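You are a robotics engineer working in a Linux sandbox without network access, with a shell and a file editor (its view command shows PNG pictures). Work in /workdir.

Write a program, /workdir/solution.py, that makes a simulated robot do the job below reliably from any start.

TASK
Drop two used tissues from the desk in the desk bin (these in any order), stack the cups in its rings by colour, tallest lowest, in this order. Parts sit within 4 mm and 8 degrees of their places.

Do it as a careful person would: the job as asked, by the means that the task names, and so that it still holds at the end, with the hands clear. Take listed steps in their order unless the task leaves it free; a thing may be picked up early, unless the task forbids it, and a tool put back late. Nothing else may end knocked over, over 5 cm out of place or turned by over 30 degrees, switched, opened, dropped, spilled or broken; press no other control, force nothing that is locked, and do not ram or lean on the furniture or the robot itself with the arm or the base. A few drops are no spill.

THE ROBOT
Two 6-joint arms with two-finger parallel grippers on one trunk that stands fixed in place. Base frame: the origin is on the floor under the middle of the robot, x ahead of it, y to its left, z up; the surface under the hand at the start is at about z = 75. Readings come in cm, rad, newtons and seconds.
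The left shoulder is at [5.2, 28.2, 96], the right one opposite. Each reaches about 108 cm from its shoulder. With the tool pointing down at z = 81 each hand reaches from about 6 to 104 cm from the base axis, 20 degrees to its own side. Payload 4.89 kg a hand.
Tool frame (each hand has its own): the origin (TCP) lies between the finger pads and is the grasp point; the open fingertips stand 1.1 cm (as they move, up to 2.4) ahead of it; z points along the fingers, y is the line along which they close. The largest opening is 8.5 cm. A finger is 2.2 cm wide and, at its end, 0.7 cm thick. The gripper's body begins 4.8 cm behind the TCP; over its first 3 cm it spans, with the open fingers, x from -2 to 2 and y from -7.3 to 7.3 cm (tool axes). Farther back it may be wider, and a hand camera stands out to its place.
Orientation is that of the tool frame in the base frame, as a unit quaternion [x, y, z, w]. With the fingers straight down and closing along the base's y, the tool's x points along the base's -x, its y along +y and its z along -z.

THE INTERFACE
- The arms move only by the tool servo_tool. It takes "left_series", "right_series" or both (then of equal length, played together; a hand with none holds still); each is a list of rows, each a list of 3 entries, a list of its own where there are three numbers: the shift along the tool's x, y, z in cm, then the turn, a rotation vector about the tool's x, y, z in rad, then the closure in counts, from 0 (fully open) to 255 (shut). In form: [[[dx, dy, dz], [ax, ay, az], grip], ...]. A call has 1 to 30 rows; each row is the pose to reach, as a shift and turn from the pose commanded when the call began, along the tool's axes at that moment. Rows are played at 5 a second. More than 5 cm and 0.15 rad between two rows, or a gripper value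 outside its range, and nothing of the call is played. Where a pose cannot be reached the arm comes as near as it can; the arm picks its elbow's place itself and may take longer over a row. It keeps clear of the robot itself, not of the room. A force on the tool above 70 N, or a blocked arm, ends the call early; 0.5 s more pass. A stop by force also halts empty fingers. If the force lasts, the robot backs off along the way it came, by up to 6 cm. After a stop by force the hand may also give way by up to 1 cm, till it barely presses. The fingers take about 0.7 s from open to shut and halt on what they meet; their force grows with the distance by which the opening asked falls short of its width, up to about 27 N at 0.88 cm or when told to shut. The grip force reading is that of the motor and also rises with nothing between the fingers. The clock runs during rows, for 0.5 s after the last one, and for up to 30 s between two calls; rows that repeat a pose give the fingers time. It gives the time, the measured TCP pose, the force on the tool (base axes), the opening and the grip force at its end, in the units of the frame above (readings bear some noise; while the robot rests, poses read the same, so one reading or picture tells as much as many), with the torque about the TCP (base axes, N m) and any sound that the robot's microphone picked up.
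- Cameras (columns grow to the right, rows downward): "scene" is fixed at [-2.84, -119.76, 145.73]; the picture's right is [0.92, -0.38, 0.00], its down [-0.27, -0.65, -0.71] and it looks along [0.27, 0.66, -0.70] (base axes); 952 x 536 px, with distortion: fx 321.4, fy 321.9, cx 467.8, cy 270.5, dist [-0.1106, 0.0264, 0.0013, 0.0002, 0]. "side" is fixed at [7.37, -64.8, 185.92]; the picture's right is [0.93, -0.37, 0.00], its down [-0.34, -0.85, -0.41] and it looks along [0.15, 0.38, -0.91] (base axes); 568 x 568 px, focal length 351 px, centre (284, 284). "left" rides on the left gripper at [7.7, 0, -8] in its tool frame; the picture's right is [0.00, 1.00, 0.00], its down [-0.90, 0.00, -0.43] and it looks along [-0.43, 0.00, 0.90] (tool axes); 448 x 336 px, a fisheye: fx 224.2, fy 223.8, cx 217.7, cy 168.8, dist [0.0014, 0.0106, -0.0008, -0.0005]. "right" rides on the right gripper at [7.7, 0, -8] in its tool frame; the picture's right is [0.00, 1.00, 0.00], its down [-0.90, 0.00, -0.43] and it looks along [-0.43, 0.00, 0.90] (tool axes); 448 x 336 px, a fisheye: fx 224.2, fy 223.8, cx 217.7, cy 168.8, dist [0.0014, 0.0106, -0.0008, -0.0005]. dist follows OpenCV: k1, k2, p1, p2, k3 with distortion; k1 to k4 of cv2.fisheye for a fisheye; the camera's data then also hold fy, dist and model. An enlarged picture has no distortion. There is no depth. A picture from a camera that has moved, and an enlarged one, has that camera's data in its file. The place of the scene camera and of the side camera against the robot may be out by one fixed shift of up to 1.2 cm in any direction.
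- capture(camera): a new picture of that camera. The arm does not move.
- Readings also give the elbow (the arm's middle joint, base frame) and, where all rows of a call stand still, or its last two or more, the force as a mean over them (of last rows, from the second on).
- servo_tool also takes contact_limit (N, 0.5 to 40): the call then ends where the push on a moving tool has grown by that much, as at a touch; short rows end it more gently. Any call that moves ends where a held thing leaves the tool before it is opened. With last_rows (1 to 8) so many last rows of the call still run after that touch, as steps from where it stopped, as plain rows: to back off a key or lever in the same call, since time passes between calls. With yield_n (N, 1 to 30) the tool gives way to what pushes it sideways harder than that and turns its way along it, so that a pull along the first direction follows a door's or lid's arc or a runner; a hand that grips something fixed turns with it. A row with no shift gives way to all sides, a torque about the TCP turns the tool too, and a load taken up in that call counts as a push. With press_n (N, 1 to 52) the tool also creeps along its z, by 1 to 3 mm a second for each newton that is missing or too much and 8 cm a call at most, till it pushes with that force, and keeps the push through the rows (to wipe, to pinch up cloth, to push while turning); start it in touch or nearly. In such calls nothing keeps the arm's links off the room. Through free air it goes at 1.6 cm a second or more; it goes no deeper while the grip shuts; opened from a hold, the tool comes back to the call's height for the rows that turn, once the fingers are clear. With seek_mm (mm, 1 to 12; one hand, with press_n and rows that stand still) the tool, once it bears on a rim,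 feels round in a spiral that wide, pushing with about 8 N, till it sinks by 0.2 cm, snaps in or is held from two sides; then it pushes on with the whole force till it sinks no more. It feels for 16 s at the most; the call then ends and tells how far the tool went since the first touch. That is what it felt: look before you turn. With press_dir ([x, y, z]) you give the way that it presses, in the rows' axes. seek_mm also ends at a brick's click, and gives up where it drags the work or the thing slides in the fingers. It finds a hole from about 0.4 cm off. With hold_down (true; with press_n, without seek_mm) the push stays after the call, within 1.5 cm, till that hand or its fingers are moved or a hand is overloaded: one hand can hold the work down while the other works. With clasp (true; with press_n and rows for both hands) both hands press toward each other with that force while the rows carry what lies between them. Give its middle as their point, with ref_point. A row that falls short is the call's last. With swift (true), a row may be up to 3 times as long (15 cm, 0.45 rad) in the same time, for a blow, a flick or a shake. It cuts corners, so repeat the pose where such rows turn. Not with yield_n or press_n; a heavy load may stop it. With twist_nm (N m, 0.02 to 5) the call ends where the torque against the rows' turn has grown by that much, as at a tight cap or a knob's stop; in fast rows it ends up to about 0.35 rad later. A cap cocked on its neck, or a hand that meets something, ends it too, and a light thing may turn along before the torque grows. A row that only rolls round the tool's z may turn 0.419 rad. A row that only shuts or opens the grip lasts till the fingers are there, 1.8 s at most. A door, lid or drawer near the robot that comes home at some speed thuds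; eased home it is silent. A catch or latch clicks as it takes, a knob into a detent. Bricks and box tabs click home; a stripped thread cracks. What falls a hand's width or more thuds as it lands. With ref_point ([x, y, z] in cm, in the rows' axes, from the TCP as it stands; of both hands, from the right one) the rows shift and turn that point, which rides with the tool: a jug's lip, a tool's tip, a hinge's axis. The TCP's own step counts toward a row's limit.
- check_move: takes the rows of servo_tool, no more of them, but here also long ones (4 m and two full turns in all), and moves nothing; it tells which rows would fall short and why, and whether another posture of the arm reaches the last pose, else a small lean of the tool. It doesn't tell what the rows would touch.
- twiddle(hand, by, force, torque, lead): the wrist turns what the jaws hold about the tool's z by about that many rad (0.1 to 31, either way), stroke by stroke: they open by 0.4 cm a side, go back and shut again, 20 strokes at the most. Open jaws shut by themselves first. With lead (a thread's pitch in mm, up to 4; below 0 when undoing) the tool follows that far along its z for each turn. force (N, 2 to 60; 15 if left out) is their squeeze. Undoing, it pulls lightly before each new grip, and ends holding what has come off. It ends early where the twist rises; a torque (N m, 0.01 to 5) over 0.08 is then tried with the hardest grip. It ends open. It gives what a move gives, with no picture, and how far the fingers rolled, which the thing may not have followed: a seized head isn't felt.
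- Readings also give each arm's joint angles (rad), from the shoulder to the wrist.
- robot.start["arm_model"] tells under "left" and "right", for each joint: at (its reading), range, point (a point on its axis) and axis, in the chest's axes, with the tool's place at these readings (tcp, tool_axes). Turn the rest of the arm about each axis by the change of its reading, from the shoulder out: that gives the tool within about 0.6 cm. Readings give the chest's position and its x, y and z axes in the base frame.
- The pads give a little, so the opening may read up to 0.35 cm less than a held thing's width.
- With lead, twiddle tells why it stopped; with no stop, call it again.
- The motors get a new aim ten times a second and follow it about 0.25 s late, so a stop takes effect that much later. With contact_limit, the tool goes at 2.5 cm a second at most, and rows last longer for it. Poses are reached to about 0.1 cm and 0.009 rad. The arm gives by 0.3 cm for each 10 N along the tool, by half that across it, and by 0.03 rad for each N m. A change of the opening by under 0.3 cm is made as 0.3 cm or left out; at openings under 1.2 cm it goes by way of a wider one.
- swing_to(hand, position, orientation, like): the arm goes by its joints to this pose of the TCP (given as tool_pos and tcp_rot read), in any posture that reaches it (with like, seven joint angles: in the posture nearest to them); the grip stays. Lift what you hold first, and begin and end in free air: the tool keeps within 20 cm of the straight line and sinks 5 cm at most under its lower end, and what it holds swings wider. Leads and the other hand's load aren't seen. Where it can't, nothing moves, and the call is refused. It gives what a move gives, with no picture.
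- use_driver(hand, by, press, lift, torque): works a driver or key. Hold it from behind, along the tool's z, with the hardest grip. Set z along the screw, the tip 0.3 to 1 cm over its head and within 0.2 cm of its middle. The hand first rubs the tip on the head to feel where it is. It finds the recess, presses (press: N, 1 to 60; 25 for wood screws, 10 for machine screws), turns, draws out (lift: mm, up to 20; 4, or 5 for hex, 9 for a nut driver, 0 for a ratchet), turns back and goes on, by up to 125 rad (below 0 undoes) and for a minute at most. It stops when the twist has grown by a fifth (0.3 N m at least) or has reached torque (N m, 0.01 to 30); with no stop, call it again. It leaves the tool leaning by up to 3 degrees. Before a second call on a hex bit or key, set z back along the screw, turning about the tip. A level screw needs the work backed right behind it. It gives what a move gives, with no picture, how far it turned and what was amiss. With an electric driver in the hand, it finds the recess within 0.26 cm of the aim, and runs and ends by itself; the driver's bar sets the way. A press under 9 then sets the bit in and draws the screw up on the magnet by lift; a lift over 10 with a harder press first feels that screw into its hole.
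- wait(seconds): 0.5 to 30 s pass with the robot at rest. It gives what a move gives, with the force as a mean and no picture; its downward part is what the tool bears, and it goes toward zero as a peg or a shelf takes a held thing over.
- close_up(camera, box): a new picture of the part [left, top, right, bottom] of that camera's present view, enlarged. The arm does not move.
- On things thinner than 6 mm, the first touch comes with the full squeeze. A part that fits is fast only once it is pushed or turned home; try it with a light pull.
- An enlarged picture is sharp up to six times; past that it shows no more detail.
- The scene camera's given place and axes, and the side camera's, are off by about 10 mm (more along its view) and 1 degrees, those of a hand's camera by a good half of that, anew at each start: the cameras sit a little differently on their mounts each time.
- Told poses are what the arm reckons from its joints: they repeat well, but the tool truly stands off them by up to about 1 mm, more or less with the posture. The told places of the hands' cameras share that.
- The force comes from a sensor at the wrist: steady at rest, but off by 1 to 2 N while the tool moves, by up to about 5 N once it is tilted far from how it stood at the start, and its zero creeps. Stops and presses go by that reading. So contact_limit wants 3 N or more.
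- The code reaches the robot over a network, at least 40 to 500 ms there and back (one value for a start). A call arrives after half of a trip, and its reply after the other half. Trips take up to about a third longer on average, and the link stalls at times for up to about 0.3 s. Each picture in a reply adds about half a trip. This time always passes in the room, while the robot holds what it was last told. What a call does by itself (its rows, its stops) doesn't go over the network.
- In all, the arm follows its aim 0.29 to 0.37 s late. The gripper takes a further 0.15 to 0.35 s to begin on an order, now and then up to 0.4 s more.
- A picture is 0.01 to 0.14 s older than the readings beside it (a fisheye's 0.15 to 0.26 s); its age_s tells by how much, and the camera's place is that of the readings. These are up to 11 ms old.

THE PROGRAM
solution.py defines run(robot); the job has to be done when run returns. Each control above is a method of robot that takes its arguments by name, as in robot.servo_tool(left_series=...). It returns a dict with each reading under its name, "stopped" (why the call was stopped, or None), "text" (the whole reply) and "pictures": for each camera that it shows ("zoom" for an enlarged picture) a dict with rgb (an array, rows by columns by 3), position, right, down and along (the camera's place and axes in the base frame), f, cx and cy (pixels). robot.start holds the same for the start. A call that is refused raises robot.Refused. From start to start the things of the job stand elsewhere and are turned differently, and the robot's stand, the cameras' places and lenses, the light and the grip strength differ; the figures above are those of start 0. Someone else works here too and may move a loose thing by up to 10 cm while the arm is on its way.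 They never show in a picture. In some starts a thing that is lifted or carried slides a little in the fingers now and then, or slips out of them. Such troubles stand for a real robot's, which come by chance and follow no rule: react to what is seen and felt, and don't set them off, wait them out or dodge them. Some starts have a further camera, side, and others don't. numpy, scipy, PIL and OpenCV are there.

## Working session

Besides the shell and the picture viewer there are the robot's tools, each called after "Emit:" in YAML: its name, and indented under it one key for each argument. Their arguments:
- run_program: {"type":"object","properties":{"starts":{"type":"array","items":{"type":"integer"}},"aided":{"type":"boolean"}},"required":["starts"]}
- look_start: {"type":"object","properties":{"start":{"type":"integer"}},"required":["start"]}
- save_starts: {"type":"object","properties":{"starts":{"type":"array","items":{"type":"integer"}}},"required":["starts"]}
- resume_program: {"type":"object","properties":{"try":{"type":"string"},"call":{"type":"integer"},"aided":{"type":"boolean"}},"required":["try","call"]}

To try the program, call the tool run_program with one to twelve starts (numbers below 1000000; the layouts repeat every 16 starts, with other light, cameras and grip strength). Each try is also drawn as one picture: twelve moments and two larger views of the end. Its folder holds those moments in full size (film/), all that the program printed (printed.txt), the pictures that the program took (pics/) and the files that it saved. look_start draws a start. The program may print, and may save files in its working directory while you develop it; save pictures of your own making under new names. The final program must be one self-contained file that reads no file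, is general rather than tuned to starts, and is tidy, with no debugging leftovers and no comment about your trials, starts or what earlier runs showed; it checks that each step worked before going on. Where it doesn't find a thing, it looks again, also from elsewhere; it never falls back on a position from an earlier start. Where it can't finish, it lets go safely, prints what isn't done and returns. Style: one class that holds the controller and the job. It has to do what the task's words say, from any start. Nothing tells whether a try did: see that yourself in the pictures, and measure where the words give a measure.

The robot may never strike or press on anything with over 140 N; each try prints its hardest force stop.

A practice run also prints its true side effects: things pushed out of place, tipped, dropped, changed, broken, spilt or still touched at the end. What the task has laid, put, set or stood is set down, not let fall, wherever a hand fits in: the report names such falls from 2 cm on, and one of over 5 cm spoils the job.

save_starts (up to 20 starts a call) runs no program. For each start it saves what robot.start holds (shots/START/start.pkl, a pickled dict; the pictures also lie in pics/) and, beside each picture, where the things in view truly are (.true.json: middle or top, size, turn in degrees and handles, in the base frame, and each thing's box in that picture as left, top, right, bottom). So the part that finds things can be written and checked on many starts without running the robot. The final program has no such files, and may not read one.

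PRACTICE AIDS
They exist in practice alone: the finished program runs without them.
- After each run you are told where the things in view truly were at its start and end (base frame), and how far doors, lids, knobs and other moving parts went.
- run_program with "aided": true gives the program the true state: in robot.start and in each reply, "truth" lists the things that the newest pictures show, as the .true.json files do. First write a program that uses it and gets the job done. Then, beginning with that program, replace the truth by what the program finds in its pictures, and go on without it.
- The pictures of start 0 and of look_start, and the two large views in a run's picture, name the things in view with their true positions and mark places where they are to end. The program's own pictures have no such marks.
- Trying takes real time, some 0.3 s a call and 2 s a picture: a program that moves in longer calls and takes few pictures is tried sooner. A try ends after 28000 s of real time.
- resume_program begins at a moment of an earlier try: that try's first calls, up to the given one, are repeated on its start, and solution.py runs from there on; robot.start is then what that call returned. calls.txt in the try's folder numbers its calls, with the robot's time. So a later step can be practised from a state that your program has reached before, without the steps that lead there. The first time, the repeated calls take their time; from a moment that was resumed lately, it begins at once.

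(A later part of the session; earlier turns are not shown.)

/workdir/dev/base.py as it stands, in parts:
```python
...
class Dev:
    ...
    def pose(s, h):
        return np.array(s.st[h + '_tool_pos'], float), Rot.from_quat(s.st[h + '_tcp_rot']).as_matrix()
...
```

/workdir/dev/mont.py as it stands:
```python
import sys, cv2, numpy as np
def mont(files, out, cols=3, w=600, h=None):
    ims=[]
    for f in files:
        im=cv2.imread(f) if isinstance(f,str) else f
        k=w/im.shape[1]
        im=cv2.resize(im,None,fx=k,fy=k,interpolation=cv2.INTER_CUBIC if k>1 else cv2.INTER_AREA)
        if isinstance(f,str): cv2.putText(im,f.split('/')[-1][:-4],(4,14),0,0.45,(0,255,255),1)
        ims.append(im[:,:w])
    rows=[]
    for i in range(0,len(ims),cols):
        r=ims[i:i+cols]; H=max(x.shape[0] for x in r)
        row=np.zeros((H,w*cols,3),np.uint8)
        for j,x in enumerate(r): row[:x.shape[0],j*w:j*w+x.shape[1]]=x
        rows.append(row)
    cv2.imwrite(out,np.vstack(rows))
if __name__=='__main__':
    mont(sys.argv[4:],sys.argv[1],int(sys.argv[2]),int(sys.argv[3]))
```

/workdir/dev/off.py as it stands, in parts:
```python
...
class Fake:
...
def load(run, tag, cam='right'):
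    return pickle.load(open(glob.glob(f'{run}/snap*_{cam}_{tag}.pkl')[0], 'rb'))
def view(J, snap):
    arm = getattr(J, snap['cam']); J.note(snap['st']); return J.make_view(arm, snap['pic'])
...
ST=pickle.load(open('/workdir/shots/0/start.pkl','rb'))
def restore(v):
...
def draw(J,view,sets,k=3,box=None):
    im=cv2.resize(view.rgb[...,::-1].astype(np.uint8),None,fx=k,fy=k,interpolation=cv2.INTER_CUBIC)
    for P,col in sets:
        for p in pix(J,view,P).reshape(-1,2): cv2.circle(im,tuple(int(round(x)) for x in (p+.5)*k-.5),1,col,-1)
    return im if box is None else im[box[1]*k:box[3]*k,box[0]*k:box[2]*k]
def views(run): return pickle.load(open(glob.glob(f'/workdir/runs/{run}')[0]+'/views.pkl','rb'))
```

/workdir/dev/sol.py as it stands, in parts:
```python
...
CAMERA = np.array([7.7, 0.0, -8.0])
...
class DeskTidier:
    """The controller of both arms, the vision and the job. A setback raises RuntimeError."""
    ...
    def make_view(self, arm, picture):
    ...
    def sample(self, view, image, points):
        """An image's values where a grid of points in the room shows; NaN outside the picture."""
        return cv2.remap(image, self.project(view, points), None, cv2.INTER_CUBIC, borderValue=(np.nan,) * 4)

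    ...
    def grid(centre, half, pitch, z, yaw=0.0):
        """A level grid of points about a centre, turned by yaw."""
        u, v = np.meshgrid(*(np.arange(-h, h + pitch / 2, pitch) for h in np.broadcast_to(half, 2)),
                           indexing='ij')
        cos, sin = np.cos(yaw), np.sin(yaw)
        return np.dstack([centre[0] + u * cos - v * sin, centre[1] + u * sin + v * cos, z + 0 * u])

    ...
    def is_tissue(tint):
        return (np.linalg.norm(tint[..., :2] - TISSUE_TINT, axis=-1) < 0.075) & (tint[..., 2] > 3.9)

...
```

Emit:
run_program:
  starts: [100,101,102,103,104,105,106,107,108,109]

```text
start 100: the program ran to its end; ended at 423 s after 246 calls; force stops 0; side effects: none; picture: runs/044_start100/film.png
truly, at the start (base frame, cm): used tissue middle [44.0, 44.4, 76.1], its own corners [[38.3, 48.0, 79.3], [38.0, 37.5, 75.2], [51.3, 38.8, 78.4], [51.3, 52.1, 75.0]], 75% lying open; desk bin middle [52.7, 1.0, 79.6], turned -22.0 degrees; used tissue middle [42.9, 26.3, 76.1], its own corners [[34.7, 34.1, 75.0], [38.8, 24.2, 77.0], [49.5, 19.6, 78.5], [47.5, 29.7, 78.3]], 69% lying open; tall used paper cup middle [57.1, -20.6, 80.8], turned 174.0 degrees; short used paper cup middle [41.5, -33.4, 79.8], turned 150.0 degrees; used coffee cup middle [43.9, -21.2, 78.0], turned -69.0 degrees; used coffee cup middle [54.9, -36.7, 78.0], turned -93.0 degrees; used coffee cup middle [44.8, -45.3, 78.0], turned -70.0 degrees; bottle cap middle [80.5, -33.7, 94.0], turned -90.0 degrees; large notebook cover middle [68.7, 22.3, 75.5], turned to -0.0 degrees (shut 0.0, open 175.0); drinking bottle middle [80.5, -33.5, 84.5], turned -90.0 degrees; earbud case lid middle [81.4, 23.0, 77.1], turned to -0.0 degrees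 (shut 0.0, open 105.0)
truly, at the end (base frame, cm): used tissue middle [47.7, 1.1, 77.4], its own corners [[39.1, 6.3, 76.2], [43.7, -3.2, 79.6], [54.8, -3.4, 80.3], [52.1, 3.3, 77.4]], 50% lying open; desk bin middle [52.7, 1.0, 79.6], turned -22.0 degrees; used tissue middle [48.4, 4.5, 78.8], its own corners [[42.5, 3.2, 80.0], [45.0, -2.1, 79.5], [54.2, 6.0, 81.0], [52.4, 11.4, 76.2]], 43% lying open; tall used paper cup middle [64.8, 1.6, 81.6], turned 170.0 degrees; short used paper cup middle [64.9, 1.6, 85.2], turned 147.0 degrees; used coffee cup middle [61.2, -7.7, 78.8], turned -52.0 degrees; used coffee cup middle [61.2, -7.7, 81.1], turned -142.0 degrees; used coffee cup middle [61.2, -7.7, 83.1], turned -52.0 degrees; bottle cap middle [80.5, -33.7, 94.0], turned -90.0 degrees; click pad middle [76.8, 2.3, 76.6], slid to -0.0 (shut 0.0, open 0.1); back arrow key middle [82.0, -6.3, 76.6], slid to -0.0 (shut 0.0, open 0.1); second shift key middle [83.9, -9.0, 76.6], slid to -0.0 (shut 0.0, open 0.1); space key middle [81.9, 2.5, 76.6], slid to -0.0 (shut 0.0, open 0.1); enter key middle [85.6, -9.4, 76.6], slid to -0.0 (shut 0.0, open 0.1); drinking bottle middle [80.5, -33.5, 84.5], turned -90.0 degrees; laptop lid middle [99.2, 2.0, 86.5], turned to 115.5 degrees (shut 0.0, open 115.0)
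truly, parts that move: large notebook cover turns from 0 (shut) to 175 (open) degrees: -0 at the start, -0 to -0 on the way, -0 at the end; earbud case lid turns from 0 (shut) to 105 (open) degrees: -0 at the start, -0 to -0 on the way, -0 at the end; click pad slides from 0 (shut) to 1 (open) mm: -0 at the start, -0 to -0 on the way, -0 at the end; small notebook cover turns from 0 (shut) to 175 (open) degrees: -0 at the start, -0 to -0 on the way, -0 at the end; ctrl key slides from 0 (shut) to 1 (open) mm: -0 at the start, -0 to -0 on the way, -0 at the end; shift key slides from 0 (shut) to 1 (open) mm: -0 at the start, -0 to -0 on the way, -0 at the end; space key slides from 0 (shut) to 1 (open) mm: -0 at the start, -0 to -0 on the way, -0 at the end; second shift key slides from 0 (shut) to 1 (open) mm: -0 at the start, -0 to -0 on the way, -0 at the end
Done.

start 101: the program ran to its end; ended at 600 s after 360 calls; force stops 0; side effects: none; picture: runs/044_start101/film.png
truly, at the start (base frame, cm): used tissue middle [42.0, 42.6, 76.2], its own corners [[33.9, 50.4, 75.0], [38.1, 40.7, 76.5], [46.4, 37.5, 78.3], [46.6, 45.4, 78.2]], 66% lying open; desk bin middle [50.3, 21.2, 79.8], turned 115.0 degrees; used tissue middle [44.0, 59.4, 76.1], its own corners [[38.3, 63.0, 79.3], [38.0, 52.5, 75.2], [51.3, 53.8, 78.4], [51.3, 67.1, 75.0]], 75% lying open; tall used paper cup middle [51.9, -10.0, 80.8], turned -5.0 degrees; short used paper cup middle [39.1, -17.1, 79.8], turned -71.0 degrees; used coffee cup middle [42.2, -4.7, 78.0], turned -106.0 degrees; used coffee cup middle [55.3, -23.0, 78.0], turned -76.0 degrees; used coffee cup middle [42.8, -32.6, 78.0], turned -94.0 degrees; bottle cap middle [80.5, -18.7, 94.0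], turned -90.0 degrees; wipes lid middle [82.2, 62.0, 82.5], turned to 170.0 degrees (shut 0.0, open 150.0); large notebook cover middle [68.8, 37.3, 75.5], turned to -0.0 degrees (shut 0.0, open 175.0)
truly, at the end (base frame, cm): used tissue middle [51.8, 16.1, 77.3], its own corners [[46.7, 21.5, 76.3], [47.7, 14.8, 76.5], [56.3, 14.2, 77.8], [55.2, 18.1, 77.9]], 47% lying open; desk bin middle [50.3, 21.2, 79.8], turned 115.0 degrees; used tissue middle [53.1, 19.4, 78.6], its own corners [[47.5, 17.5, 80.0], [51.2, 13.0, 78.3], [58.8, 19.3, 82.2], [57.9, 25.9, 76.5]], 40% lying open; tall used paper cup middle [41.0, 29.1, 81.6], turned -45.0 degrees; short used paper cup middle [40.9, 29.1, 85.2], turned -45.0 degrees; used coffee cup middle [50.0, 33.3, 79.0], turned -139.0 degrees; used coffee cup middle [50.0, 33.3, 81.3], turned -93.0 degrees; used coffee cup middle [50.0, 33.3, 83.4], turned -117.0 degrees; large notebook cover middle [68.8, 37.3, 75.5], turned to -0.0 degrees (shut 0.0, open 175.0); click pad middle [76.8, 17.3, 76.6], slid to -0.0 (shut 0.0, open 0.1); earbud case lid middle [81.4, 38.0, 77.1], turned to -0.0 degrees (shut 0.0, open 105.0); ctrl key middle [81.8, 30.1, 76.6], slid to -0.0 (shut 0.0, open 0.1); fn key middle [81.8, 28.1, 76.6], slid to -0.0 (shut 0.0, open 0.1); lock key middle [81.8, 26.2, 76.6], slid to -0.0 (shut 0.0, open 0.1); shift key middle [83.6, 29.2, 76.6], slid to -0.0 (shut 0.0, open 0.1); letter c key middle [83.7, 22.4, 76.6], slid to -0.0 (shut 0.0, open 0.1)
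truly, parts that move: wipes lid turns from 0 (shut) to 150 (open) degrees: 170 at the start, 170 to 170 on the way, 170 at the end; large notebook cover turns from 0 (shut) to 175 (open) degrees: -0 at the start, -0 to -0 on the way, -0 at the end; click pad slides from 0 (shut) to 1 (open) mm: -0 at the start, -0 to -0 on the way, -0 at the end; space key slides from 0 (shut) to 1 (open) mm: -0 at the start, -0 to -0 on the way, -0 at the end; earbud case lid turns from 0 (shut) to 105 (open) degrees: -0 at the start, -0 to -0 on the way, -0 at the end; small notebook cover turns from 0 (shut) to 175 (open) degrees: -0 at the start, -0 to -0 on the way, -0 at the end; ctrl key slides from 0 (shut) to 1 (open) mm: -0 at the start, -0 to -0 on the way, -0 at the end; second shift key slides from 0 (shut) to 1 (open) mm: -0 at the start, -0 to -0 on the way, -0 at the end
Setback: the tall cup is no longer where it was.
Done.

start 102: the program ran to its end; ended at 578 s after 294 calls; force stops 0; side effects: none; picture: runs/044_start102/film.png
truly, at the start (base frame, cm): used tissue middle [32.9, 36.3, 76.1], its own corners [[24.7, 44.1, 75.0], [28.8, 34.2, 77.0], [39.5, 29.6, 78.5], [37.5, 39.7, 78.3]], 69% lying open; desk bin middle [35.4, 5.5, 79.6], turned 175.0 degrees; used tissue middle [34.0, 54.4, 76.1], its own corners [[28.3, 58.0, 79.3], [28.0, 47.5, 75.2], [41.3, 48.8, 78.4], [41.3, 62.1, 75.0]], 75% lying open; tall used paper cup middle [44.9, -14.4, 80.8], turned -63.0 degrees; short used paper cup middle [26.1, -26.8, 79.8], turned -74.0 degrees; used coffee cup middle [28.8, -14.1, 78.0], turned -115.0 degrees; used coffee cup middle [43.7, -24.9, 78.0], turned -98.0 degrees; used coffee cup middle [32.3, -37.0, 78.0],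 turned -74.0 degrees; bottle cap middle [70.5, -23.7, 94.0], turned -90.0 degrees; drinking bottle middle [70.5, -23.5, 84.5], turned -90.0 degrees; charging plug middle [51.5, -31.9, 75.4], turned 90.0 degrees; forward arrow key middle [72.1, -2.0, 76.6], slid to -0.0 (shut 0.0, open 0.1); down arrow key middle [72.1, -0.1, 76.6], slid to -0.0 (shut 0.0, open 0.1); second shift key middle [73.9, 1.0, 76.6], slid to -0.0 (shut 0.0, open 0.1); enter key middle [75.6, 0.6, 76.6], slid to -0.0 (shut 0.0, open 0.1); second alt key middle [72.0, 5.7, 76.6], slid to -0.0 (shut 0.0, open 0.1)
truly, at the end (base frame, cm): used tissue middle [39.1, 3.1, 77.3], its own corners [[30.6, 8.8, 76.2], [34.7, 2.8, 76.7], [41.9, -2.9, 77.1], [44.6, 4.1, 78.3]], 43% lying open; desk bin middle [35.4, 5.5, 79.6], turned 175.0 degrees; used tissue middle [39.2, 6.3, 78.5], its own corners [[33.9, 5.5, 80.0], [35.9, 0.8, 79.3], [44.8, 4.7, 82.4], [44.8, 12.4, 76.2]], 42% lying open; tall used paper cup middle [23.9, 1.5, 81.6], turned -44.0 degrees; short used paper cup middle [23.9, 1.5, 85.2], turned -44.0 degrees; used coffee cup middle [25.0, 11.4, 78.8], turned -88.0 degrees; used coffee cup middle [25.0, 11.4, 81.0], turned -66.0 degrees; used coffee cup middle [25.0, 11.4, 83.2], turned -43.0 degrees
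truly, parts that move: forward arrow key slides from 0 (shut) to 1 (open) mm: -0 at the start, -0 to -0 on the way, -0 at the end; down arrow key slides from 0 (shut) to 1 (open) mm: -0 at the start, -0 to -0 on the way, -0 at the end; second shift key slides from 0 (shut) to 1 (open) mm: -0 at the start, -0 to -0 on the way, -0 at the end; enter key slides from 0 (shut) to 1 (open) mm: -0 at the start, -0 to -0 on the way, -0 at the end; second alt key slides from 0 (shut) to 1 (open) mm: -0 at the start, -0 to -0 on the way, -0 at the end; large notebook cover turns from 0 (shut) to 175 (open) degrees: -0 at the start, -0 to -0 on the way, -0 at the end; earbud case lid turns from 0 (shut) to 105 (open) degrees: -0 at the start, -0 to -0 on the way, -0 at the end; ctrl key slides from 0 (shut) to 1 (open) mm: -0 at the start, -0 to -0 on the way, -0 at the end
Done.

start 103: the program ran to its end; ended at 512 s after 276 calls; force stops 0; side effects: none; picture: runs/044_start103/film.png
truly, at the start (base frame, cm): used tissue middle [37.4, 32.5, 76.1], its own corners [[29.2, 40.3, 75.0], [33.3, 30.7, 76.4], [42.7, 26.1, 78.4], [41.7, 35.1, 77.8]], 67% lying open; desk bin middle [43.9, 13.6, 79.9], turned 176.0 degrees; used tissue middle [39.0, 49.4, 76.1], its own corners [[33.3, 53.0, 79.3], [33.0, 42.5, 75.2], [46.3, 43.8, 78.4], [46.3, 57.1, 75.0]], 75% lying open; tall used paper cup middle [53.1, -15.5, 80.8], turned -54.0 degrees; short used paper cup middle [31.8, -28.1, 79.8], turned 7.0 degrees; used coffee cup middle [39.6, -14.5, 78.0], turned -84.0 degrees; used coffee cup middle [47.9, -27.8, 78.0], turned -109.0 degrees; used coffee cup middle [44.6, -40.2, 78.0], turned -122.0 degrees; bottle cap middle [75.5, -28.7, 94.0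], turned -90.0 degrees; drinking bottle middle [75.5, -28.5, 84.5], turned -90.0 degrees; wipes lid middle [77.2, 52.0, 82.5], turned to 170.0 degrees (shut 0.0, open 150.0); forward arrow key middle [77.1, -7.0, 76.6], slid to -0.0 (shut 0.0, open 0.1); down arrow key middle [77.1, -5.1, 76.6], slid to -0.0 (shut 0.0, open 0.1); up arrow key middle [77.1, -3.3, 76.6], slid to -0.0 (shut 0.0, open 0.1); back arrow key middle [77.0, -1.3, 76.6], slid to -0.0 (shut 0.0, open 0.1); wet wipe middle [77.8, 46.1, 80.4], its own corners [[71.5, 41.7, 80.3], [70.8, 48.7, 80.7], [84.2, 50.1, 80.7], [84.9, 43.1, 80.3]], 36% lying open
truly, at the end (base frame, cm): used tissue middle [49.6, 13.0, 77.6], its own corners [[57.9, 19.1, 76.9], [48.9, 16.7, 77.0], [43.4, 11.3, 79.1], [55.1, 5.0, 80.4]], 58% lying open; desk bin middle [43.9, 13.6, 79.9], turned 176.0 degrees; used tissue middle [49.8, 11.1, 78.9], its own corners [[44.1, 10.5, 82.2], [45.4, 5.4, 78.2], [56.9, 6.5, 80.7], [53.9, 17.6, 76.6]], 51% lying open; tall used paper cup middle [32.5, 9.4, 81.6], turned -57.0 degrees; short used paper cup middle [32.4, 9.4, 85.3], turned 10.0 degrees; used coffee cup middle [33.4, 19.3, 78.9], turned -51.0 degrees; used coffee cup middle [33.4, 19.3, 81.1], turned -73.0 degrees; used coffee cup middle [33.4, 19.3, 83.2], turned -72.0 degrees
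truly, parts that move: wipes lid turns from 0 (shut) to 150 (open) degrees: 170 at the start, 170 to 170 on the way, 170 at the end; forward arrow key slides from 0 (shut) to 1 (open) mm: -0 at the start, -0 to -0 on the way, -0 at the end; down arrow key slides from 0 (shut) to 1 (open) mm: -0 at the start, -0 to -0 on the way, -0 at the end; up arrow key slides from 0 (shut) to 1 (open) mm: -0 at the start, -0 to -0 on the way, -0 at the end; back arrow key slides from 0 (shut) to 1 (open) mm: -0 at the start, -0 to -0 on the way, -0 at the end; large notebook cover turns from 0 (shut) to 175 (open) degrees: 1.1 at the start, 1.1 to 1.1 on the way, 1.1 at the end; small notebook cover turns from 0 (shut) to 175 (open) degrees: -0 at the start, -0 to -0 on the way, -0 at the end; earbud case lid turns from 0 (shut) to 105 (open) degrees: -0 at the start, -0 to -0 on the way, -0 at the end
Setback: the tissue slipped out of the fingers.
Not done: the tissues are not both known to be in the bin.

start 104: the program ran to its end; ended at 531 s after 267 calls; force stops 0; side effects: none; picture: runs/044_start104/film.png
truly, at the start (base frame, cm): used tissue middle [37.2, 32.3, 76.3], its own corners [[29.2, 40.3, 75.0], [33.2, 30.5, 76.3], [42.0, 26.9, 78.9], [41.9, 35.3, 78.3]], 67% lying open; desk bin middle [43.3, 10.6, 79.8], turned 55.0 degrees; used tissue middle [39.0, 49.4, 76.1], its own corners [[33.3, 53.0, 79.3], [33.0, 42.5, 75.2], [46.3, 43.8, 78.4], [46.3, 57.1, 75.0]], 75% lying open; tall used paper cup middle [50.9, -18.5, 80.8], turned 83.0 degrees; short used paper cup middle [32.4, -28.2, 79.8], turned 122.0 degrees; used coffee cup middle [31.9, -13.3, 78.0], turned -91.0 degrees; used coffee cup middle [51.9, -29.0, 78.0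], turned -95.0 degrees; used coffee cup middle [42.3, -41.7, 78.0], turned -102.0 degrees; bottle cap middle [75.5, -28.7, 94.0], turned -90.0 degrees; drinking bottle middle [75.5, -28.5, 84.5], turned -90.0 degrees; forward arrow key middle [77.1, -7.0, 76.6], slid to -0.0 (shut 0.0, open 0.1); down arrow key middle [77.1, -5.1, 76.6], slid to -0.0 (shut 0.0, open 0.1); up arrow key middle [77.1, -3.3, 76.6], slid to -0.0 (shut 0.0, open 0.1); back arrow key middle [77.0, -1.3, 76.6], slid to -0.0 (shut 0.0, open 0.1); click pad middle [71.8, 7.3, 76.6], slid to -0.0 (shut 0.0, open 0.1); end key middle [78.9, -7.1, 76.6], slid to -0.0 (shut 0.0, open 0.1)
truly, at the end (base frame, cm): used tissue middle [39.9, 5.6, 77.3], its own corners [[31.6, 10.9, 76.3], [36.0, 4.7, 76.4], [42.3, 2.9, 77.9], [44.5, 6.4, 77.7]], 42% lying open; desk bin middle [43.3, 10.6, 79.8], turned 55.0 degrees; used tissue middle [40.5, 9.0, 78.6], its own corners [[35.5, 9.2, 81.5], [35.9, 2.3, 77.8], [49.1, 6.5, 80.7], [45.1, 15.3, 76.4]], 52% lying open; tall used paper cup middle [45.6, 22.4, 81.8], turned 108.0 degrees; short used paper cup middle [45.6, 22.4, 85.4], turned 131.0 degrees; used coffee cup middle [53.8, 16.8, 79.1], turned -64.0 degrees; used coffee cup middle [53.8, 16.8, 81.3], turned -87.0 degrees; used coffee cup middle [53.8, 16.8, 83.5], turned -87.0 degrees; click pad middle [71.8, 7.3, 76.6], slid to -0.0 (shut 0.0, open 0.1); large notebook cover middle [63.7, 27.3, 75.5], turned to -0.0 degrees (shut 0.0, open 175.0); lock key middle [76.8, 16.2, 76.6], slid to -0.0 (shut 0.0, open 0.1); fn key middle [76.8, 18.1, 76.6], slid to -0.0 (shut 0.0, open 0.1); alt key middle [76.8, 14.3, 76.6], slid to -0.0 (shut 0.0, open 0.1); ctrl key middle [76.8, 20.1, 76.6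], slid to -0.0 (shut 0.0, open 0.1); letter z key middle [78.6, 16.2, 76.6], slid to -0.0 (shut 0.0, open 0.1); letter x key middle [78.6, 14.3, 76.6], slid to -0.0 (shut 0.0, open 0.1)
truly, parts that move: forward arrow key slides from 0 (shut) to 1 (open) mm: -0 at the start, -0 to -0 on the way, -0 at the end; down arrow key slides from 0 (shut) to 1 (open) mm: -0 at the start, -0 to -0 on the way, -0 at the end; up arrow key slides from 0 (shut) to 1 (open) mm: -0 at the start, -0 to -0 on the way, -0 at the end; back arrow key slides from 0 (shut) to 1 (open) mm: -0 at the start, -0 to -0 on the way, -0 at the end; click pad slides from 0 (shut) to 1 (open) mm: -0 at the start, -0 to -0 on the way, -0 at the end; end key slides from 0 (shut) to 1 (open) mm: -0 at the start, -0 to -0 on the way, -0 at the end; large notebook cover turns from 0 (shut) to 175 (open) degrees: -0 at the start, -0 to -0 on the way, -0 at the end; earbud case lid turns from 0 (shut) to 105 (open) degrees: -0 at the start, -0 to -0 on the way, -0 at the end
Setback: a tissue is no longer where it was.
Done.

start 105: the program ran to its end; ended at 383 s after 218 calls; force stops 0; side effects: none; picture: runs/044_start105/film.png
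truly, at the start (base frame, cm): used tissue middle [37.9, 31.3, 76.1], its own corners [[29.7, 39.1, 75.0], [33.8, 29.2, 77.0], [44.5, 24.6, 78.5], [42.5, 34.7, 78.3]], 69% lying open; desk bin middle [44.5, 5.3, 79.8], turned 23.0 degrees; used tissue middle [39.0, 49.4, 76.1], its own corners [[33.3, 53.0, 79.3], [32.9, 42.5, 75.2], [46.3, 43.8, 78.4], [46.3, 57.1, 75.0]], 75% lying open; tall used paper cup middle [46.6, -16.7, 80.8], turned 10.0 degrees; short used paper cup middle [30.9, -30.9, 79.8], turned 77.0 degrees; used coffee cup middle [36.6, -15.5, 78.0], turned -106.0 degrees; used coffee cup middle [47.7, -26.7, 78.0], turned -106.0 degrees; used coffee cup middle [40.3, -41.1, 78.0], turned -87.0 degrees; bottle cap middle [75.5, -28.7, 94.0], turned -90.0 degrees; large notebook cover middle [57.4, 29.1, 75.5], turned to -0.0 degrees (shut 0.0, open 175.0); wipes lid middle [77.2, 52.0, 82.5], turned to 170.0 degrees (shut 0.0, open 150.0); wet wipe middle [77.8, 46.1, 80.4], its own corners [[71.5, 41.7, 80.3], [70.7, 48.7, 80.7], [84.2, 50.1, 80.7], [84.9, 43.1, 80.3]], 36% lying open; drinking bottle middle [75.5, -28.5, 84.5], turned -90.0 degrees; wet wipes pack middle [77.8, 46.2, 78.5], turned -84.0 degrees; earbud case lid middle [76.4, 28.0, 77.1], turned to -0.0 degrees (shut 0.0, open 105.0); small notebook cover middle [76.3, 43.3, 75.4], turned to -0.0 degrees (shut 0.0, open 175.0)
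truly, at the end (base frame, cm): used tissue middle [39.0, 1.9, 77.3], its own corners [[30.5, 7.6, 76.3], [34.8, 1.2, 77.5], [41.8, -3.8, 77.8], [43.1, 2.3, 77.2]], 44% lying open; desk bin middle [44.5, 5.2, 79.8], turned 23.0 degrees; used tissue middle [40.0, 3.9, 78.6], its own corners [[34.7, 6.1, 81.1], [37.2, -2.9, 78.9], [45.2, 1.8, 83.0], [46.9, 10.3, 76.4]], 50% lying open; tall used paper cup middle [52.8, 14.2, 81.8], turned 13.0 degrees; short used paper cup middle [52.8, 14.2, 85.4], turned 80.0 degrees; used coffee cup middle [56.4, 5.0, 79.0], turned -78.0 degrees; used coffee cup middle [56.4, 5.0, 81.2], turned -123.0 degrees; used coffee cup middle [56.4, 5.0, 83.5], turned -102.0 degrees; click pad middle [71.8, 7.4, 76.6], slid to -0.0 (shut 0.0, open 0.1); bottle cap middle [75.5, -28.7, 94.0], turned -90.0 degrees; space key middle [76.9, 7.5, 76.6], slid to -0.0 (shut 0.0, open 0.1); second alt key middle [77.0, 0.7, 76.6], slid to -0.0 (shut 0.0, open 0.1); back arrow key middle [77.0, -1.3, 76.6], slid to -0.0 (shut 0.0, open 0.1); letter m key middle [78.7, 4.9, 76.6], slid to -0.0 (shut 0.0, open 0.1); laptop lid middle [94.2, 7.0, 86.5], turned to 115.5 degrees (shut 0.0, open 115.0); letter v key middle [78.7, 10.6, 76.6], slid to -0.0 (shut 0.0, open 0.1)
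truly, parts that move: large notebook cover turns from 0 (shut) to 175 (open) degrees: -0 at the start, -0 to -0 on the way, -0 at the end; wipes lid turns from 0 (shut) to 150 (open) degrees: 170 at the start, 170 to 170 on the way, 170 at the end; earbud case lid turns from 0 (shut) to 105 (open) degrees: -0 at the start, -0 to -0 on the way, -0 at the end; small notebook cover turns from 0 (shut) to 175 (open) degrees: -0 at the start, -0 to -0 on the way, -0 at the end; ctrl key slides from 0 (shut) to 1 (open) mm: -0 at the start, -0 to -0 on the way, -0 at the end; click pad slides from 0 (shut) to 1 (open) mm: -0 at the start, -0 to -0 on the way, -0 at the end; shift key slides from 0 (shut) to 1 (open) mm: -0 at the start, -0 to -0 on the way, -0 at the end; space key slides from 0 (shut) to 1 (open) mm: -0 at the start, -0 to -0 on the way, -0 at the end
Done.

start 106: the program ran to its end; ended at 595 s after 312 calls; force stops 0; side effects: none; picture: runs/044_start106/film.png
truly, at the start (base frame, cm): used tissue middle [39.0, 49.4, 76.1], its own corners [[33.3, 53.0, 79.3], [33.0, 42.5, 75.2], [46.3, 43.8, 78.4], [46.3, 57.1, 75.0]], 75% lying open; desk bin middle [43.4, 5.1, 79.8], turned -174.0 degrees; used tissue middle [37.9, 31.3, 76.1], its own corners [[29.7, 39.1, 75.0], [33.8, 29.2, 77.0], [44.5, 24.6, 78.5], [42.5, 34.7, 78.3]], 69% lying open; tall used paper cup middle [51.4, -16.6, 80.8], turned 45.0 degrees; short used paper cup middle [33.0, -28.5, 79.8], turned 92.0 degrees; used coffee cup middle [38.1, -12.8, 78.0], turned -87.0 degrees; used coffee cup middle [52.1, -29.8, 78.0], turned -87.0 degrees; used coffee cup middle [44.0, -39.8, 78.0], turned -60.0 degrees; bottle cap middle [75.5, -28.7, 94.0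], turned -90.0 degrees; drinking bottle middle [75.5, -28.5, 84.5], turned -90.0 degrees; large notebook cover middle [62.5, 25.4, 75.5], turned to -0.0 degrees (shut 0.0, open 175.0); charging plug middle [56.5, -36.9, 75.4], turned 90.0 degrees; sticky note middle [65.0, -59.0, 106.0], turned 180.0 degrees; earbud case lid middle [76.4, 28.0, 77.1], turned to -0.0 degrees (shut 0.0, open 105.0)
truly, at the end (base frame, cm): used tissue middle [47.5, 2.6, 78.7], its own corners [[39.8, 7.9, 76.4], [43.9, -1.6, 79.7], [52.6, -1.3, 77.2], [51.9, 7.8, 77.5]], 37% lying open; desk bin middle [43.4, 5.1, 79.8], turned -174.0 degrees; used tissue middle [47.7, 6.7, 78.9], its own corners [[42.9, 6.0, 81.7], [45.2, 0.6, 82.3], [54.3, 8.4, 81.1], [51.7, 13.7, 76.5]], 41% lying open; tall used paper cup middle [33.1, -1.2, 81.6], turned 47.0 degrees; short used paper cup middle [33.1, -1.2, 85.3], turned 92.0 degrees; used coffee cup middle [31.8, 9.0, 79.0], turned -66.0 degrees; used coffee cup middle [31.8, 8.9, 81.2], turned -88.0 degrees; used coffee cup middle [31.8, 8.9, 83.4], turned -88.0 degrees
truly, parts that move: large notebook cover turns from 0 (shut) to 175 (open) degrees: -0 at the start, -0 to -0 on the way, -0 at the end; earbud case lid turns from 0 (shut) to 105 (open) degrees: -0 at the start, -0 to -0 on the way, -0 at the end; click pad slides from 0 (shut) to 1 (open) mm: -0 at the start, -0 to -0 on the way, -0 at the end; small notebook cover turns from 0 (shut) to 175 (open) degrees: -0 at the start, -0 to -0 on the way, -0 at the end; ctrl key slides from 0 (shut) to 1 (open) mm: -0 at the start, -0 to -0 on the way, -0 at the end; fn key slides from 0 (shut) to 1 (open) mm: -0 at the start, -0 to -0 on the way, -0 at the end; space key slides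 from 0 (shut) to 1 (open) mm: -0 at the start, -0 to -0 on the way, -0 at the end; back arrow key slides from 0 (shut) to 1 (open) mm: -0 at the start, -0 to -0 on the way, -0 at the end
Setback: the coffee cup is no longer where it was.
Done.

start 107: the program ran to its end; ended at 527 s after 258 calls; force stops 0; side effects: none; picture: runs/044_start107/film.png
truly, at the start (base frame, cm): used tissue middle [49.0, 39.4, 76.1], its own corners [[43.3, 43.0, 79.3], [42.9, 32.5, 75.2], [56.3, 33.8, 78.4], [56.3, 47.1, 75.0]], 75% lying open; desk bin middle [48.5, 0.3, 79.6], turned -92.0 degrees; used tissue middle [47.6, 22.3, 76.7], its own corners [[39.4, 29.7, 75.0], [43.0, 20.9, 77.2], [53.2, 15.5, 78.1], [51.9, 25.0, 78.3]], 61% lying open; tall used paper cup middle [62.6, -23.8, 80.8], turned -161.0 degrees; short used paper cup middle [42.2, -40.4, 79.8], turned -174.0 degrees; used coffee cup middle [45.3, -29.0, 78.0], turned -112.0 degrees; used coffee cup middle [57.2, -37.5, 78.0], turned -107.0 degrees; used coffee cup middle [53.9, -52.6, 78.0], turned -108.0 degrees; bottle cap middle [85.5, -38.7, 94.0], turned -90.0 degrees
truly, at the end (base frame, cm): used tissue middle [49.1, 3.6, 77.3], its own corners [[50.7, 11.0, 76.2], [47.4, 6.4, 78.4], [43.7, -0.3, 79.5], [55.1, -0.1, 80.0]], 39% lying open; desk bin middle [48.5, 0.3, 79.6], turned -92.0 degrees; used tissue middle [47.8, 7.5, 78.5], its own corners [[42.1, 6.1, 79.5], [45.8, 0.9, 78.4], [53.8, 5.1, 81.5], [52.9, 14.4, 76.2]], 43% lying open; tall used paper cup middle [53.0, -11.0, 81.6], turned 134.0 degrees; short used paper cup middle [53.0, -11.0, 85.2], turned -158.0 degrees; used coffee cup middle [43.2, -10.5, 78.8], turned -173.0 degrees; used coffee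 cup middle [43.2, -10.5, 81.0], turned -60.0 degrees; used coffee cup middle [43.2, -10.5, 83.1], turned -60.0 degrees
truly, parts that move: large notebook cover turns from 0 (shut) to 175 (open) degrees: -0 at the start, -0 to -0 on the way, -0 at the end; earbud case lid turns from 0 (shut) to 105 (open) degrees: -0 at the start, -0 to -0 on the way, -0 at the end; small notebook cover turns from 0 (shut) to 175 (open) degrees: -0 at the start, -0 to -0 on the way, -0 at the end; ctrl key slides from 0 (shut) to 1 (open) mm: -0 at the start, -0 to -0 on the way, -0 at the end; fn key slides from 0 (shut) to 1 (open) mm: -0 at the start, -0 to -0 on the way, -0 at the end; click pad slides from 0 (shut) to 1 (open) mm: -0 at the start, -0 to -0 on the way, -0 at the end; lock key slides from 0 (shut) to 1 (open) mm: -0 at the start, -0 to -0 on the way, -0 at the end; alt key slides from 0 (shut) to 1 (open) mm: -0 at the start, -0 to -0 on the way, -0 at the end
Done.

start 108: the program ran to its end; ended at 407 s after 222 calls; force stops 0; side effects: none; picture: runs/044_start108/film.png
truly, at the start (base frame, cm): used tissue middle [39.0, 49.4, 76.1], its own corners [[33.3, 53.0, 79.3], [33.0, 42.5, 75.2], [46.3, 43.8, 78.4], [46.3, 57.1, 75.0]], 75% lying open; desk bin middle [37.4, 4.2, 79.6], turned 101.0 degrees; used tissue middle [37.9, 31.3, 76.1], its own corners [[29.7, 39.1, 75.0], [33.8, 29.2, 77.0], [44.5, 24.6, 78.5], [42.5, 34.7, 78.3]], 69% lying open; tall used paper cup middle [47.8, -19.1, 80.8], turned -100.0 degrees; short used paper cup middle [30.8, -27.6, 79.8], turned -108.0 degrees; used coffee cup middle [36.3, -18.0, 78.0], turned -89.0 degrees; used coffee cup middle [52.0, -29.4, 78.0], turned -67.0 degrees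; used coffee cup middle [43.2, -37.9, 78.0], turned -90.0 degrees; bottle cap middle [75.5, -28.7, 94.0], turned -90.0 degrees; large notebook cover middle [63.7, 27.3, 75.5], turned to -0.0 degrees (shut 0.0, open 175.0); large notebook middle [62.5, 27.1, 75.2], turned -118.0 degrees; drinking bottle middle [75.5, -28.5, 84.5], turned -90.0 degrees; wipes lid middle [77.2, 52.0, 82.5], turned to 170.0 degrees (shut 0.0, open 150.0); wet wipe middle [77.8, 46.1, 80.4], its own corners [[71.5, 41.7, 80.3], [70.8, 48.7, 80.7], [84.2, 50.1, 80.7], [84.9, 43.1, 80.3]], 36% lying open; earbud case lid middle [76.4, 28.0, 77.1], turned to -0.0 degrees (shut 0.0, open 105.0); wet wipes pack middle [77.8, 46.1, 78.5], turned -84.0 degrees
truly, at the end (base frame, cm): used tissue middle [37.4, -2.8, 78.1], its own corners [[29.6, 2.1, 76.2], [33.3, -4.7, 79.0], [41.0, -4.7, 76.7], [43.1, -2.2, 79.3]], 27% lying open; desk bin middle [37.4, 4.2, 79.6], turned 101.0 degrees; used tissue middle [38.4, 2.0, 78.1], its own corners [[32.3, 2.1, 79.8], [33.8, -3.4, 81.4], [46.0, 0.7, 80.8], [44.0, 8.4, 76.2]], 47% lying open; tall used paper cup middle [30.3, 14.0, 81.6], turned -151.0 degrees; short used paper cup middle [30.3, 14.0, 85.1], turned -106.0 degrees; used coffee cup middle [40.3, 16.1, 78.8], turned -96.0 degrees; used coffee cup middle [40.3, 16.1, 80.9], turned -6.0 degrees; used coffee cup middle [40.3, 16.1, 83.3], turned -128.0 degrees; large notebook cover middle [63.7, 27.3, 75.5], turned to -0.0 degrees (shut 0.0, open 175.0)
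truly, parts that move: large notebook cover turns from 0 (shut) to 175 (open) degrees: -0 at the start, -0 to -0 on the way, -0 at the end; wipes lid turns from 0 (shut) to 150 (open) degrees: 170 at the start, 170 to 170 on the way, 170 at the end; earbud case lid turns from 0 (shut) to 105 (open) degrees: -0 at the start, -0 to -0 on the way, -0 at the end; small notebook cover turns from 0 (shut) to 175 (open) degrees: -0 at the start, -0 to -0 on the way, -0 at the end; ctrl key slides from 0 (shut) to 1 (open) mm: -0 at the start, -0 to -0 on the way, -0 at the end; fn key slides from 0 (shut) to 1 (open) mm: -0 at the start, -0 to -0 on the way, -0 at the end; click pad slides from 0 (shut) to 1 (open) mm: -0 at the start, -0 to -0 on the way, -0 at the end; second alt key slides from 0 (shut) to 1 (open) mm: -0 at the start, -0 to -0 on the way, -0 at the end
Done.

start 109: the program ran to its end; ended at 538 s after 320 calls; force stops 0; side effects: none; picture: runs/044_start109/film.png
truly, at the start (base frame, cm): used tissue middle [37.9, 36.3, 76.1], its own corners [[29.7, 44.1, 75.0], [33.8, 34.2, 77.0], [44.5, 29.6, 78.5], [42.5, 39.7, 78.3]], 69% lying open; desk bin middle [48.7, 12.9, 79.9], turned 13.0 degrees; used tissue middle [39.0, 54.4, 76.1], its own corners [[33.3, 58.0, 79.3], [33.0, 47.5, 75.2], [46.3, 48.8, 78.4], [46.3, 62.1, 75.0]], 75% lying open; tall used paper cup middle [47.5, -8.0, 80.8], turned 76.0 degrees; short used paper cup middle [36.2, -23.7, 79.8], turned 169.0 degrees; used coffee cup middle [35.6, -8.7, 78.0], turned -85.0 degrees; used coffee cup middle [51.7, -23.7, 78.0], turned -67.0 degrees; used coffee cup middle [40.9, -34.5, 78.0], turned -79.0 degrees; wipes lid middle [77.2, 57.0, 82.5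], turned to 170.0 degrees (shut 0.0, open 150.0); bottle cap middle [75.5, -23.7, 94.0], turned -90.0 degrees; wet wipe middle [77.8, 51.1, 80.4], its own corners [[71.5, 46.7, 80.3], [70.8, 53.7, 80.7], [84.2, 55.1, 80.7], [84.9, 48.1, 80.3]], 36% lying open; large notebook cover middle [63.0, 31.7, 75.7], turned to 1.1 degrees (shut 0.0, open 175.0); wet wipes pack middle [77.8, 51.1, 78.5], turned -84.0 degrees; earbud case lid middle [76.4, 33.0, 77.1], turned to -0.0 degrees (shut 0.0, open 105.0); small notebook cover middle [76.3, 48.3, 75.4], turned to -0.0 degrees (shut 0.0, open 175.0); small notebook middle [76.3, 48.3, 75.2], turned 39.0 degrees
truly, at the end (base frame, cm): used tissue middle [43.3, 9.7, 77.3], its own corners [[34.3, 14.8, 76.2], [39.0, 9.0, 76.7], [46.1, 2.5, 79.5], [48.9, 12.2, 77.8]], 48% lying open; desk bin middle [48.7, 12.9, 79.9], turned 13.0 degrees; used tissue middle [44.0, 12.5, 78.4], its own corners [[39.6, 16.3, 81.2], [40.9, 6.4, 79.2], [50.2, 9.1, 81.7], [51.7, 17.2, 76.5]], 50% lying open; tall used paper cup middle [58.2, 20.2, 81.9], turned 80.0 degrees; short used paper cup middle [58.2, 20.2, 85.6], turned 170.0 degrees; used coffee cup middle [60.7, 10.4, 79.2], turned -82.0 degrees; used coffee cup middle [60.6, 10.4, 81.4], turned -82.0 degrees; used coffee cup middle [60.6, 10.4, 83.7], turned -79.0 degrees; click pad middle [71.8, 12.3, 76.6], slid to -0.0 (shut 0.0, open 0.1); laptop lid middle [94.2, 12.0, 86.5], turned to 115.5 degrees (shut 0.0, open 115.0); space key middle [76.9, 12.5, 76.6], slid to -0.0 (shut 0.0, open 0.1); letter n key middle [78.7, 11.8, 76.6], slid to -0.0 (shut 0.0, open 0.1); back arrow key middle [77.0, 3.7, 76.6], slid to -0.0 (shut 0.0, open 0.1); letter b key middle [78.7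, 13.7, 76.6], slid to -0.0 (shut 0.0, open 0.1); full stop key middle [78.8, 6.1, 76.6], slid to -0.0 (shut 0.0, open 0.1); laptop middle [78.3, 11.8, 75.9], turned -89.0 degrees
truly, parts that move: wipes lid turns from 0 (shut) to 150 (open) degrees: 170 at the start, 170 to 170 on the way, 170 at the end; large notebook cover turns from 0 (shut) to 175 (open) degrees: 1.1 at the start, 1 to 1.1 on the way, 1.1 at the end; earbud case lid turns from 0 (shut) to 105 (open) degrees: -0 at the start, -0 to -0 on the way, -0 at the end; small notebook cover turns from 0 (shut) to 175 (open) degrees: -0 at the start, -0 to -0 on the way, -0 at the end; click pad slides from 0 (shut) to 1 (open) mm: -0 at the start, -0 to -0 on the way, -0 at the end; ctrl key slides from 0 (shut) to 1 (open) mm: -0 at the start, -0 to -0 on the way, -0 at the end; fn key slides from 0 (shut) to 1 (open) mm: -0 at the start, -0 to -0 on the way, -0 at the end; space key slides from 0 (shut) to 1 (open) mm: -0 at the start, -0 to -0 on the way, -0 at the end
Setback: the tall cup is no longer where it was.
Done.
```

```bash
cd /workdir; ls runs/044_start103/pics | head -30 | tr '\n' ' '; python3 - <<'E'
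import cv2,glob,numpy as np
fs=sorted(f for f in glob.glob('/workdir/runs/044_start103/pics/*left*.png'))
print(len(fs))
ims=[cv2.putText(cv2.resize(cv2.imread(f),(336,252)),f.split('/')[-1][:3],(5,20),0,.6,(0,255,255),2) for f in fs[2:18]]
while len(ims)%4: ims.append(ims[0]*0)
cv2.imwrite('/workdir/v/a.png',np.vstack([np.hstack(ims[i:i+4]) for i in range(0,len(ims),4)]))
E
```

```text
000_left.json 000_left.png 000_right.json 000_right.png 000_scene.json 000_scene.png 000_side.json 000_side.png 004_left.json 004_left.png 006_left.json 006_left.png 009_left.json 009_left.png 015_left.json 015_left.png 018_left.json 018_left.png 024_left.json 024_left.png 026_left.json 026_left.png 029_left.json 029_left.png 033_left.json 033_left.png 035_left.json 035_left.png 038_left.json 038_left.png 21
```

View /workdir/v/a.png

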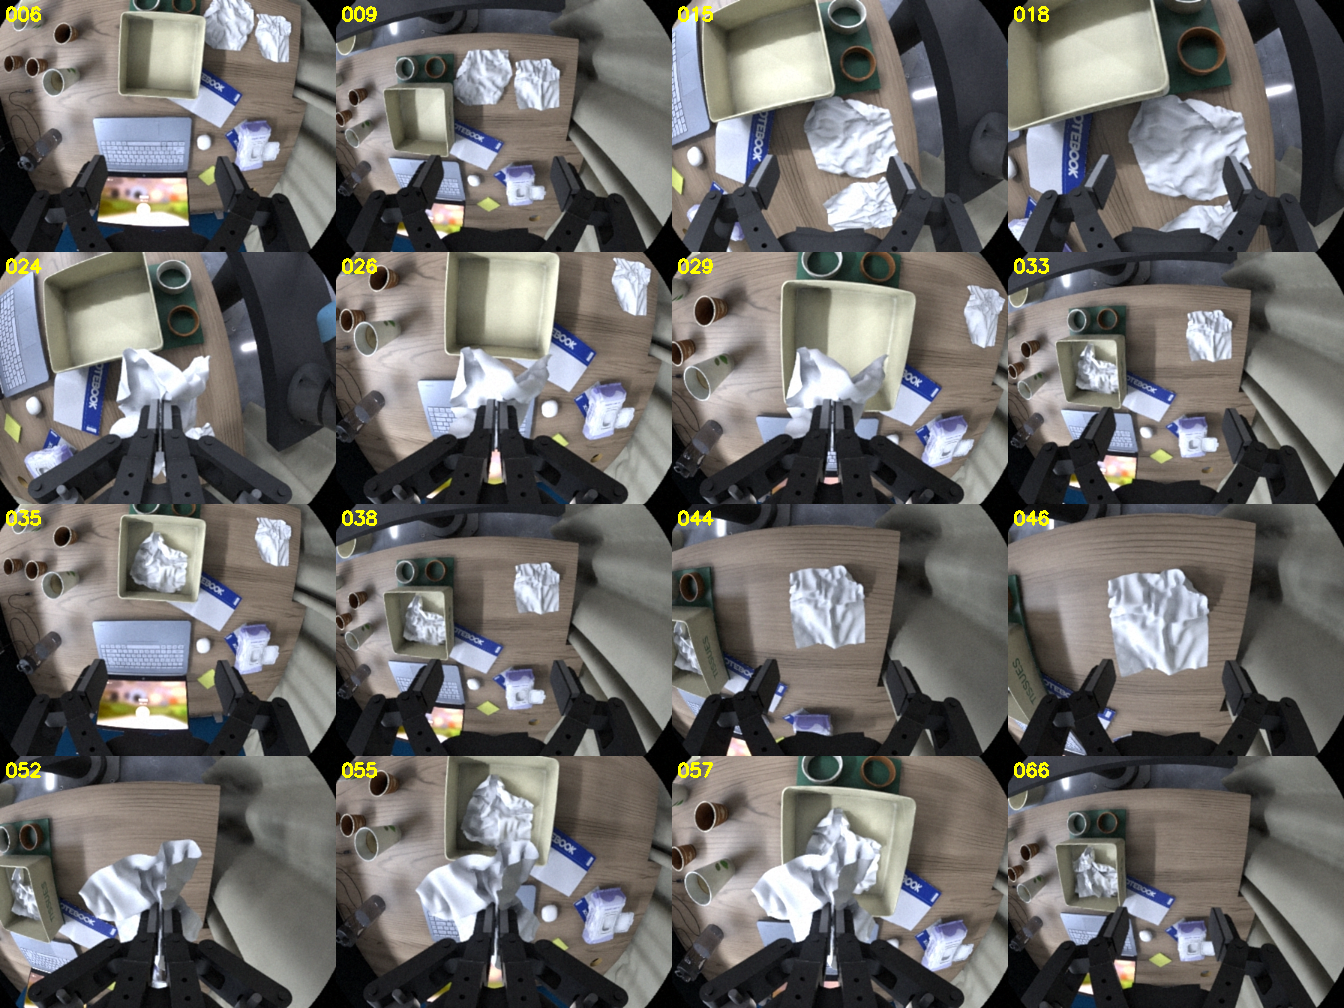

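```bash
cd /workdir; cat > dev/t12.py <<'E'
import sys; sys.path.insert(0,'/workdir/dev')
from off import *
rows=[]
def feats(J,view):
    arm=J.left; out=[]
    for c,h,z in (((1.5,0),(1,1),3.0),((1.0,0),(1.5,2.5),3.0),((0.5,0),(1.5,3.0),3.0),((0,2.2),(1.5,1.0),2.5),((0,-2.2),(1.5,1.0),2.5)):
        patch=J.grid(c,h,.2,z)@arm.axes.T+arm.pose[:3]
        out.append(J.is_tissue(J.sample(view,view.tint,patch)).mean())
    return np.array(out)
for run in sorted(glob.glob('/workdir/runs/0[2-4]*_start*')):
    try: V=pickle.load(open(run+'/views.pkl','rb'))
    except Exception: continue
    for v in V:
        if v['cam']!='left' or v['by']!=['holds_tissue']: continue
        try: J,view=restore(v)
        except Exception as e: continue
        held=any('tissue' in t['name'] and t['centre'][2]>88 for t in v['truth'])
        rows.append((run.split('/')[-1],v['n'],held,feats(J,view)))
F=np.array([r[3] for r in rows]); H=np.array([r[2] for r in rows])
print(H.sum(),(~H).sum())
print('held pct 0,2,10,50\n',np.percentile(F[H],[0,2,10,50],axis=0))
print('empty',[(r[0],r[1],r[3].round(2).tolist()) for r in rows if not r[2]])
# the false alarm
import json
from PIL import Image
def pic(p):
    d=json.load(open(p+'.json')); d['rgb']=np.array(Image.open(p+'.png').convert('RGB')); return d
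d=pic('/workdir/runs/044_start103/pics/029_left'); print({k:v for k,v in d.items() if k!='rgb'})
E
python3 dev/t12.py
```

```text
100 0
held pct 0,2,10,50
 [[0.79 0.68 0.6  0.07 0.05]
 [0.83 0.73 0.62 0.16 0.16]
 [0.92 0.79 0.69 0.44 0.57]
 [0.98 0.91 0.85 0.77 0.84]]
empty []
{'position': [41.54, 11.71, 108.0], 'right': [-0.0018, 1.0, 0.0031], 'down': [0.9038, 0.0004, 0.4278], 'along': [0.4278, 0.0036, -0.9038], 'f': 224.2, 'cx': 217.7, 'cy': 168.8, 'fy': 223.8, 'dist': [0.0014, 0.0106, -0.0008, -0.0005], 'model': 'fisheye', 'age_s': 0.194}
```

```bash
cd /workdir; cat > dev/t12.py <<'E'
import sys; sys.path.insert(0,'/workdir/dev')
from off import *
import json
from PIL import Image
def pic(p):
    d=json.load(open(p+'.json')); d['rgb']=np.array(Image.open(p+'.png').convert('RGB')); return d
J=DeskTidier(Fake(ST)); arm=J.left
def mk(p):
    d=pic(p); A=np.array([d[k] for k in ('right','down','along')]).T
    C=np.array([[0,1,0],[-.9039,0,-.4278],[-.4278,0,.9039]]).T
    arm.axes=A@C.T; arm.pose=np.r_[np.array(d['position'])-arm.axes@CAMERA,0,0,0]
    return J.make_view(arm,d)
mk('/workdir/runs/044_start103/pics/004_left'); ims=[]
for n in ('024','029','057'):
    view=mk(f'/workdir/runs/044_start103/pics/{n}_left'); S=[]
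    for c,h,z in (((1.5,0),(1,1),3.0),((1.0,0),(1.5,2.5),3.0),((0.5,0),(1.5,3.0),3.0)):
        patch=J.grid(c,h,.2,z)@arm.axes.T+arm.pose[:3]; t=J.sample(view,view.tint,patch); S.append(patch)
        print(n,J.is_tissue(t).mean().round(2),np.percentile(t.reshape(-1,3),[10,50,90],axis=0).round(2).tolist())
    im=draw(J,view,[(S[0][::10,::10],(0,0,255)),(S[1][::15,::25],(255,0,0))],3,(140,110,300,240))
    m=cv2.resize(J.is_tissue(view.tint)[110:240,140:300].astype(np.uint8)*255,None,fx=3,fy=3,interpolation=0)
    ims.append(np.vstack([im,cv2.cvtColor(m,cv2.COLOR_GRAY2BGR)]))
cv2.imwrite('/workdir/v/a.png',np.hstack(ims))
E
python3 dev/t12.py
```

```text
024 0.73 [[-0.15, -0.2, 4.86], [-0.14, -0.16, 5.47], [-0.1, -0.09, 5.55]]
024 0.88 [[-0.16, -0.2, 4.66], [-0.14, -0.19, 5.1], [-0.12, -0.11, 5.54]]
024 0.86 [[-0.16, -0.21, 4.46], [-0.14, -0.19, 5.05], [-0.12, -0.1, 5.49]]
029 0.41 [[-0.15, -0.19, 4.92], [-0.12, -0.09, 5.55], [-0.1, -0.09, 5.56]]
029 0.62 [[-0.15, -0.2, 4.52], [-0.13, -0.15, 5.18], [-0.1, -0.09, 5.55]]
029 0.63 [[-0.15, -0.2, 4.26], [-0.13, -0.16, 5.05], [-0.1, -0.09, 5.55]]
057 0.83 [[-0.14, -0.2, 4.63], [-0.13, -0.15, 4.84], [-0.12, -0.1, 5.36]]
057 0.61 [[-0.15, -0.21, 4.21], [-0.13, -0.15, 4.86], [-0.1, -0.08, 5.55]]
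057 0.51 [[-0.15, -0.21, 4.03], [-0.13, -0.14, 4.87], [-0.09, 0.02, 5.55]]
```

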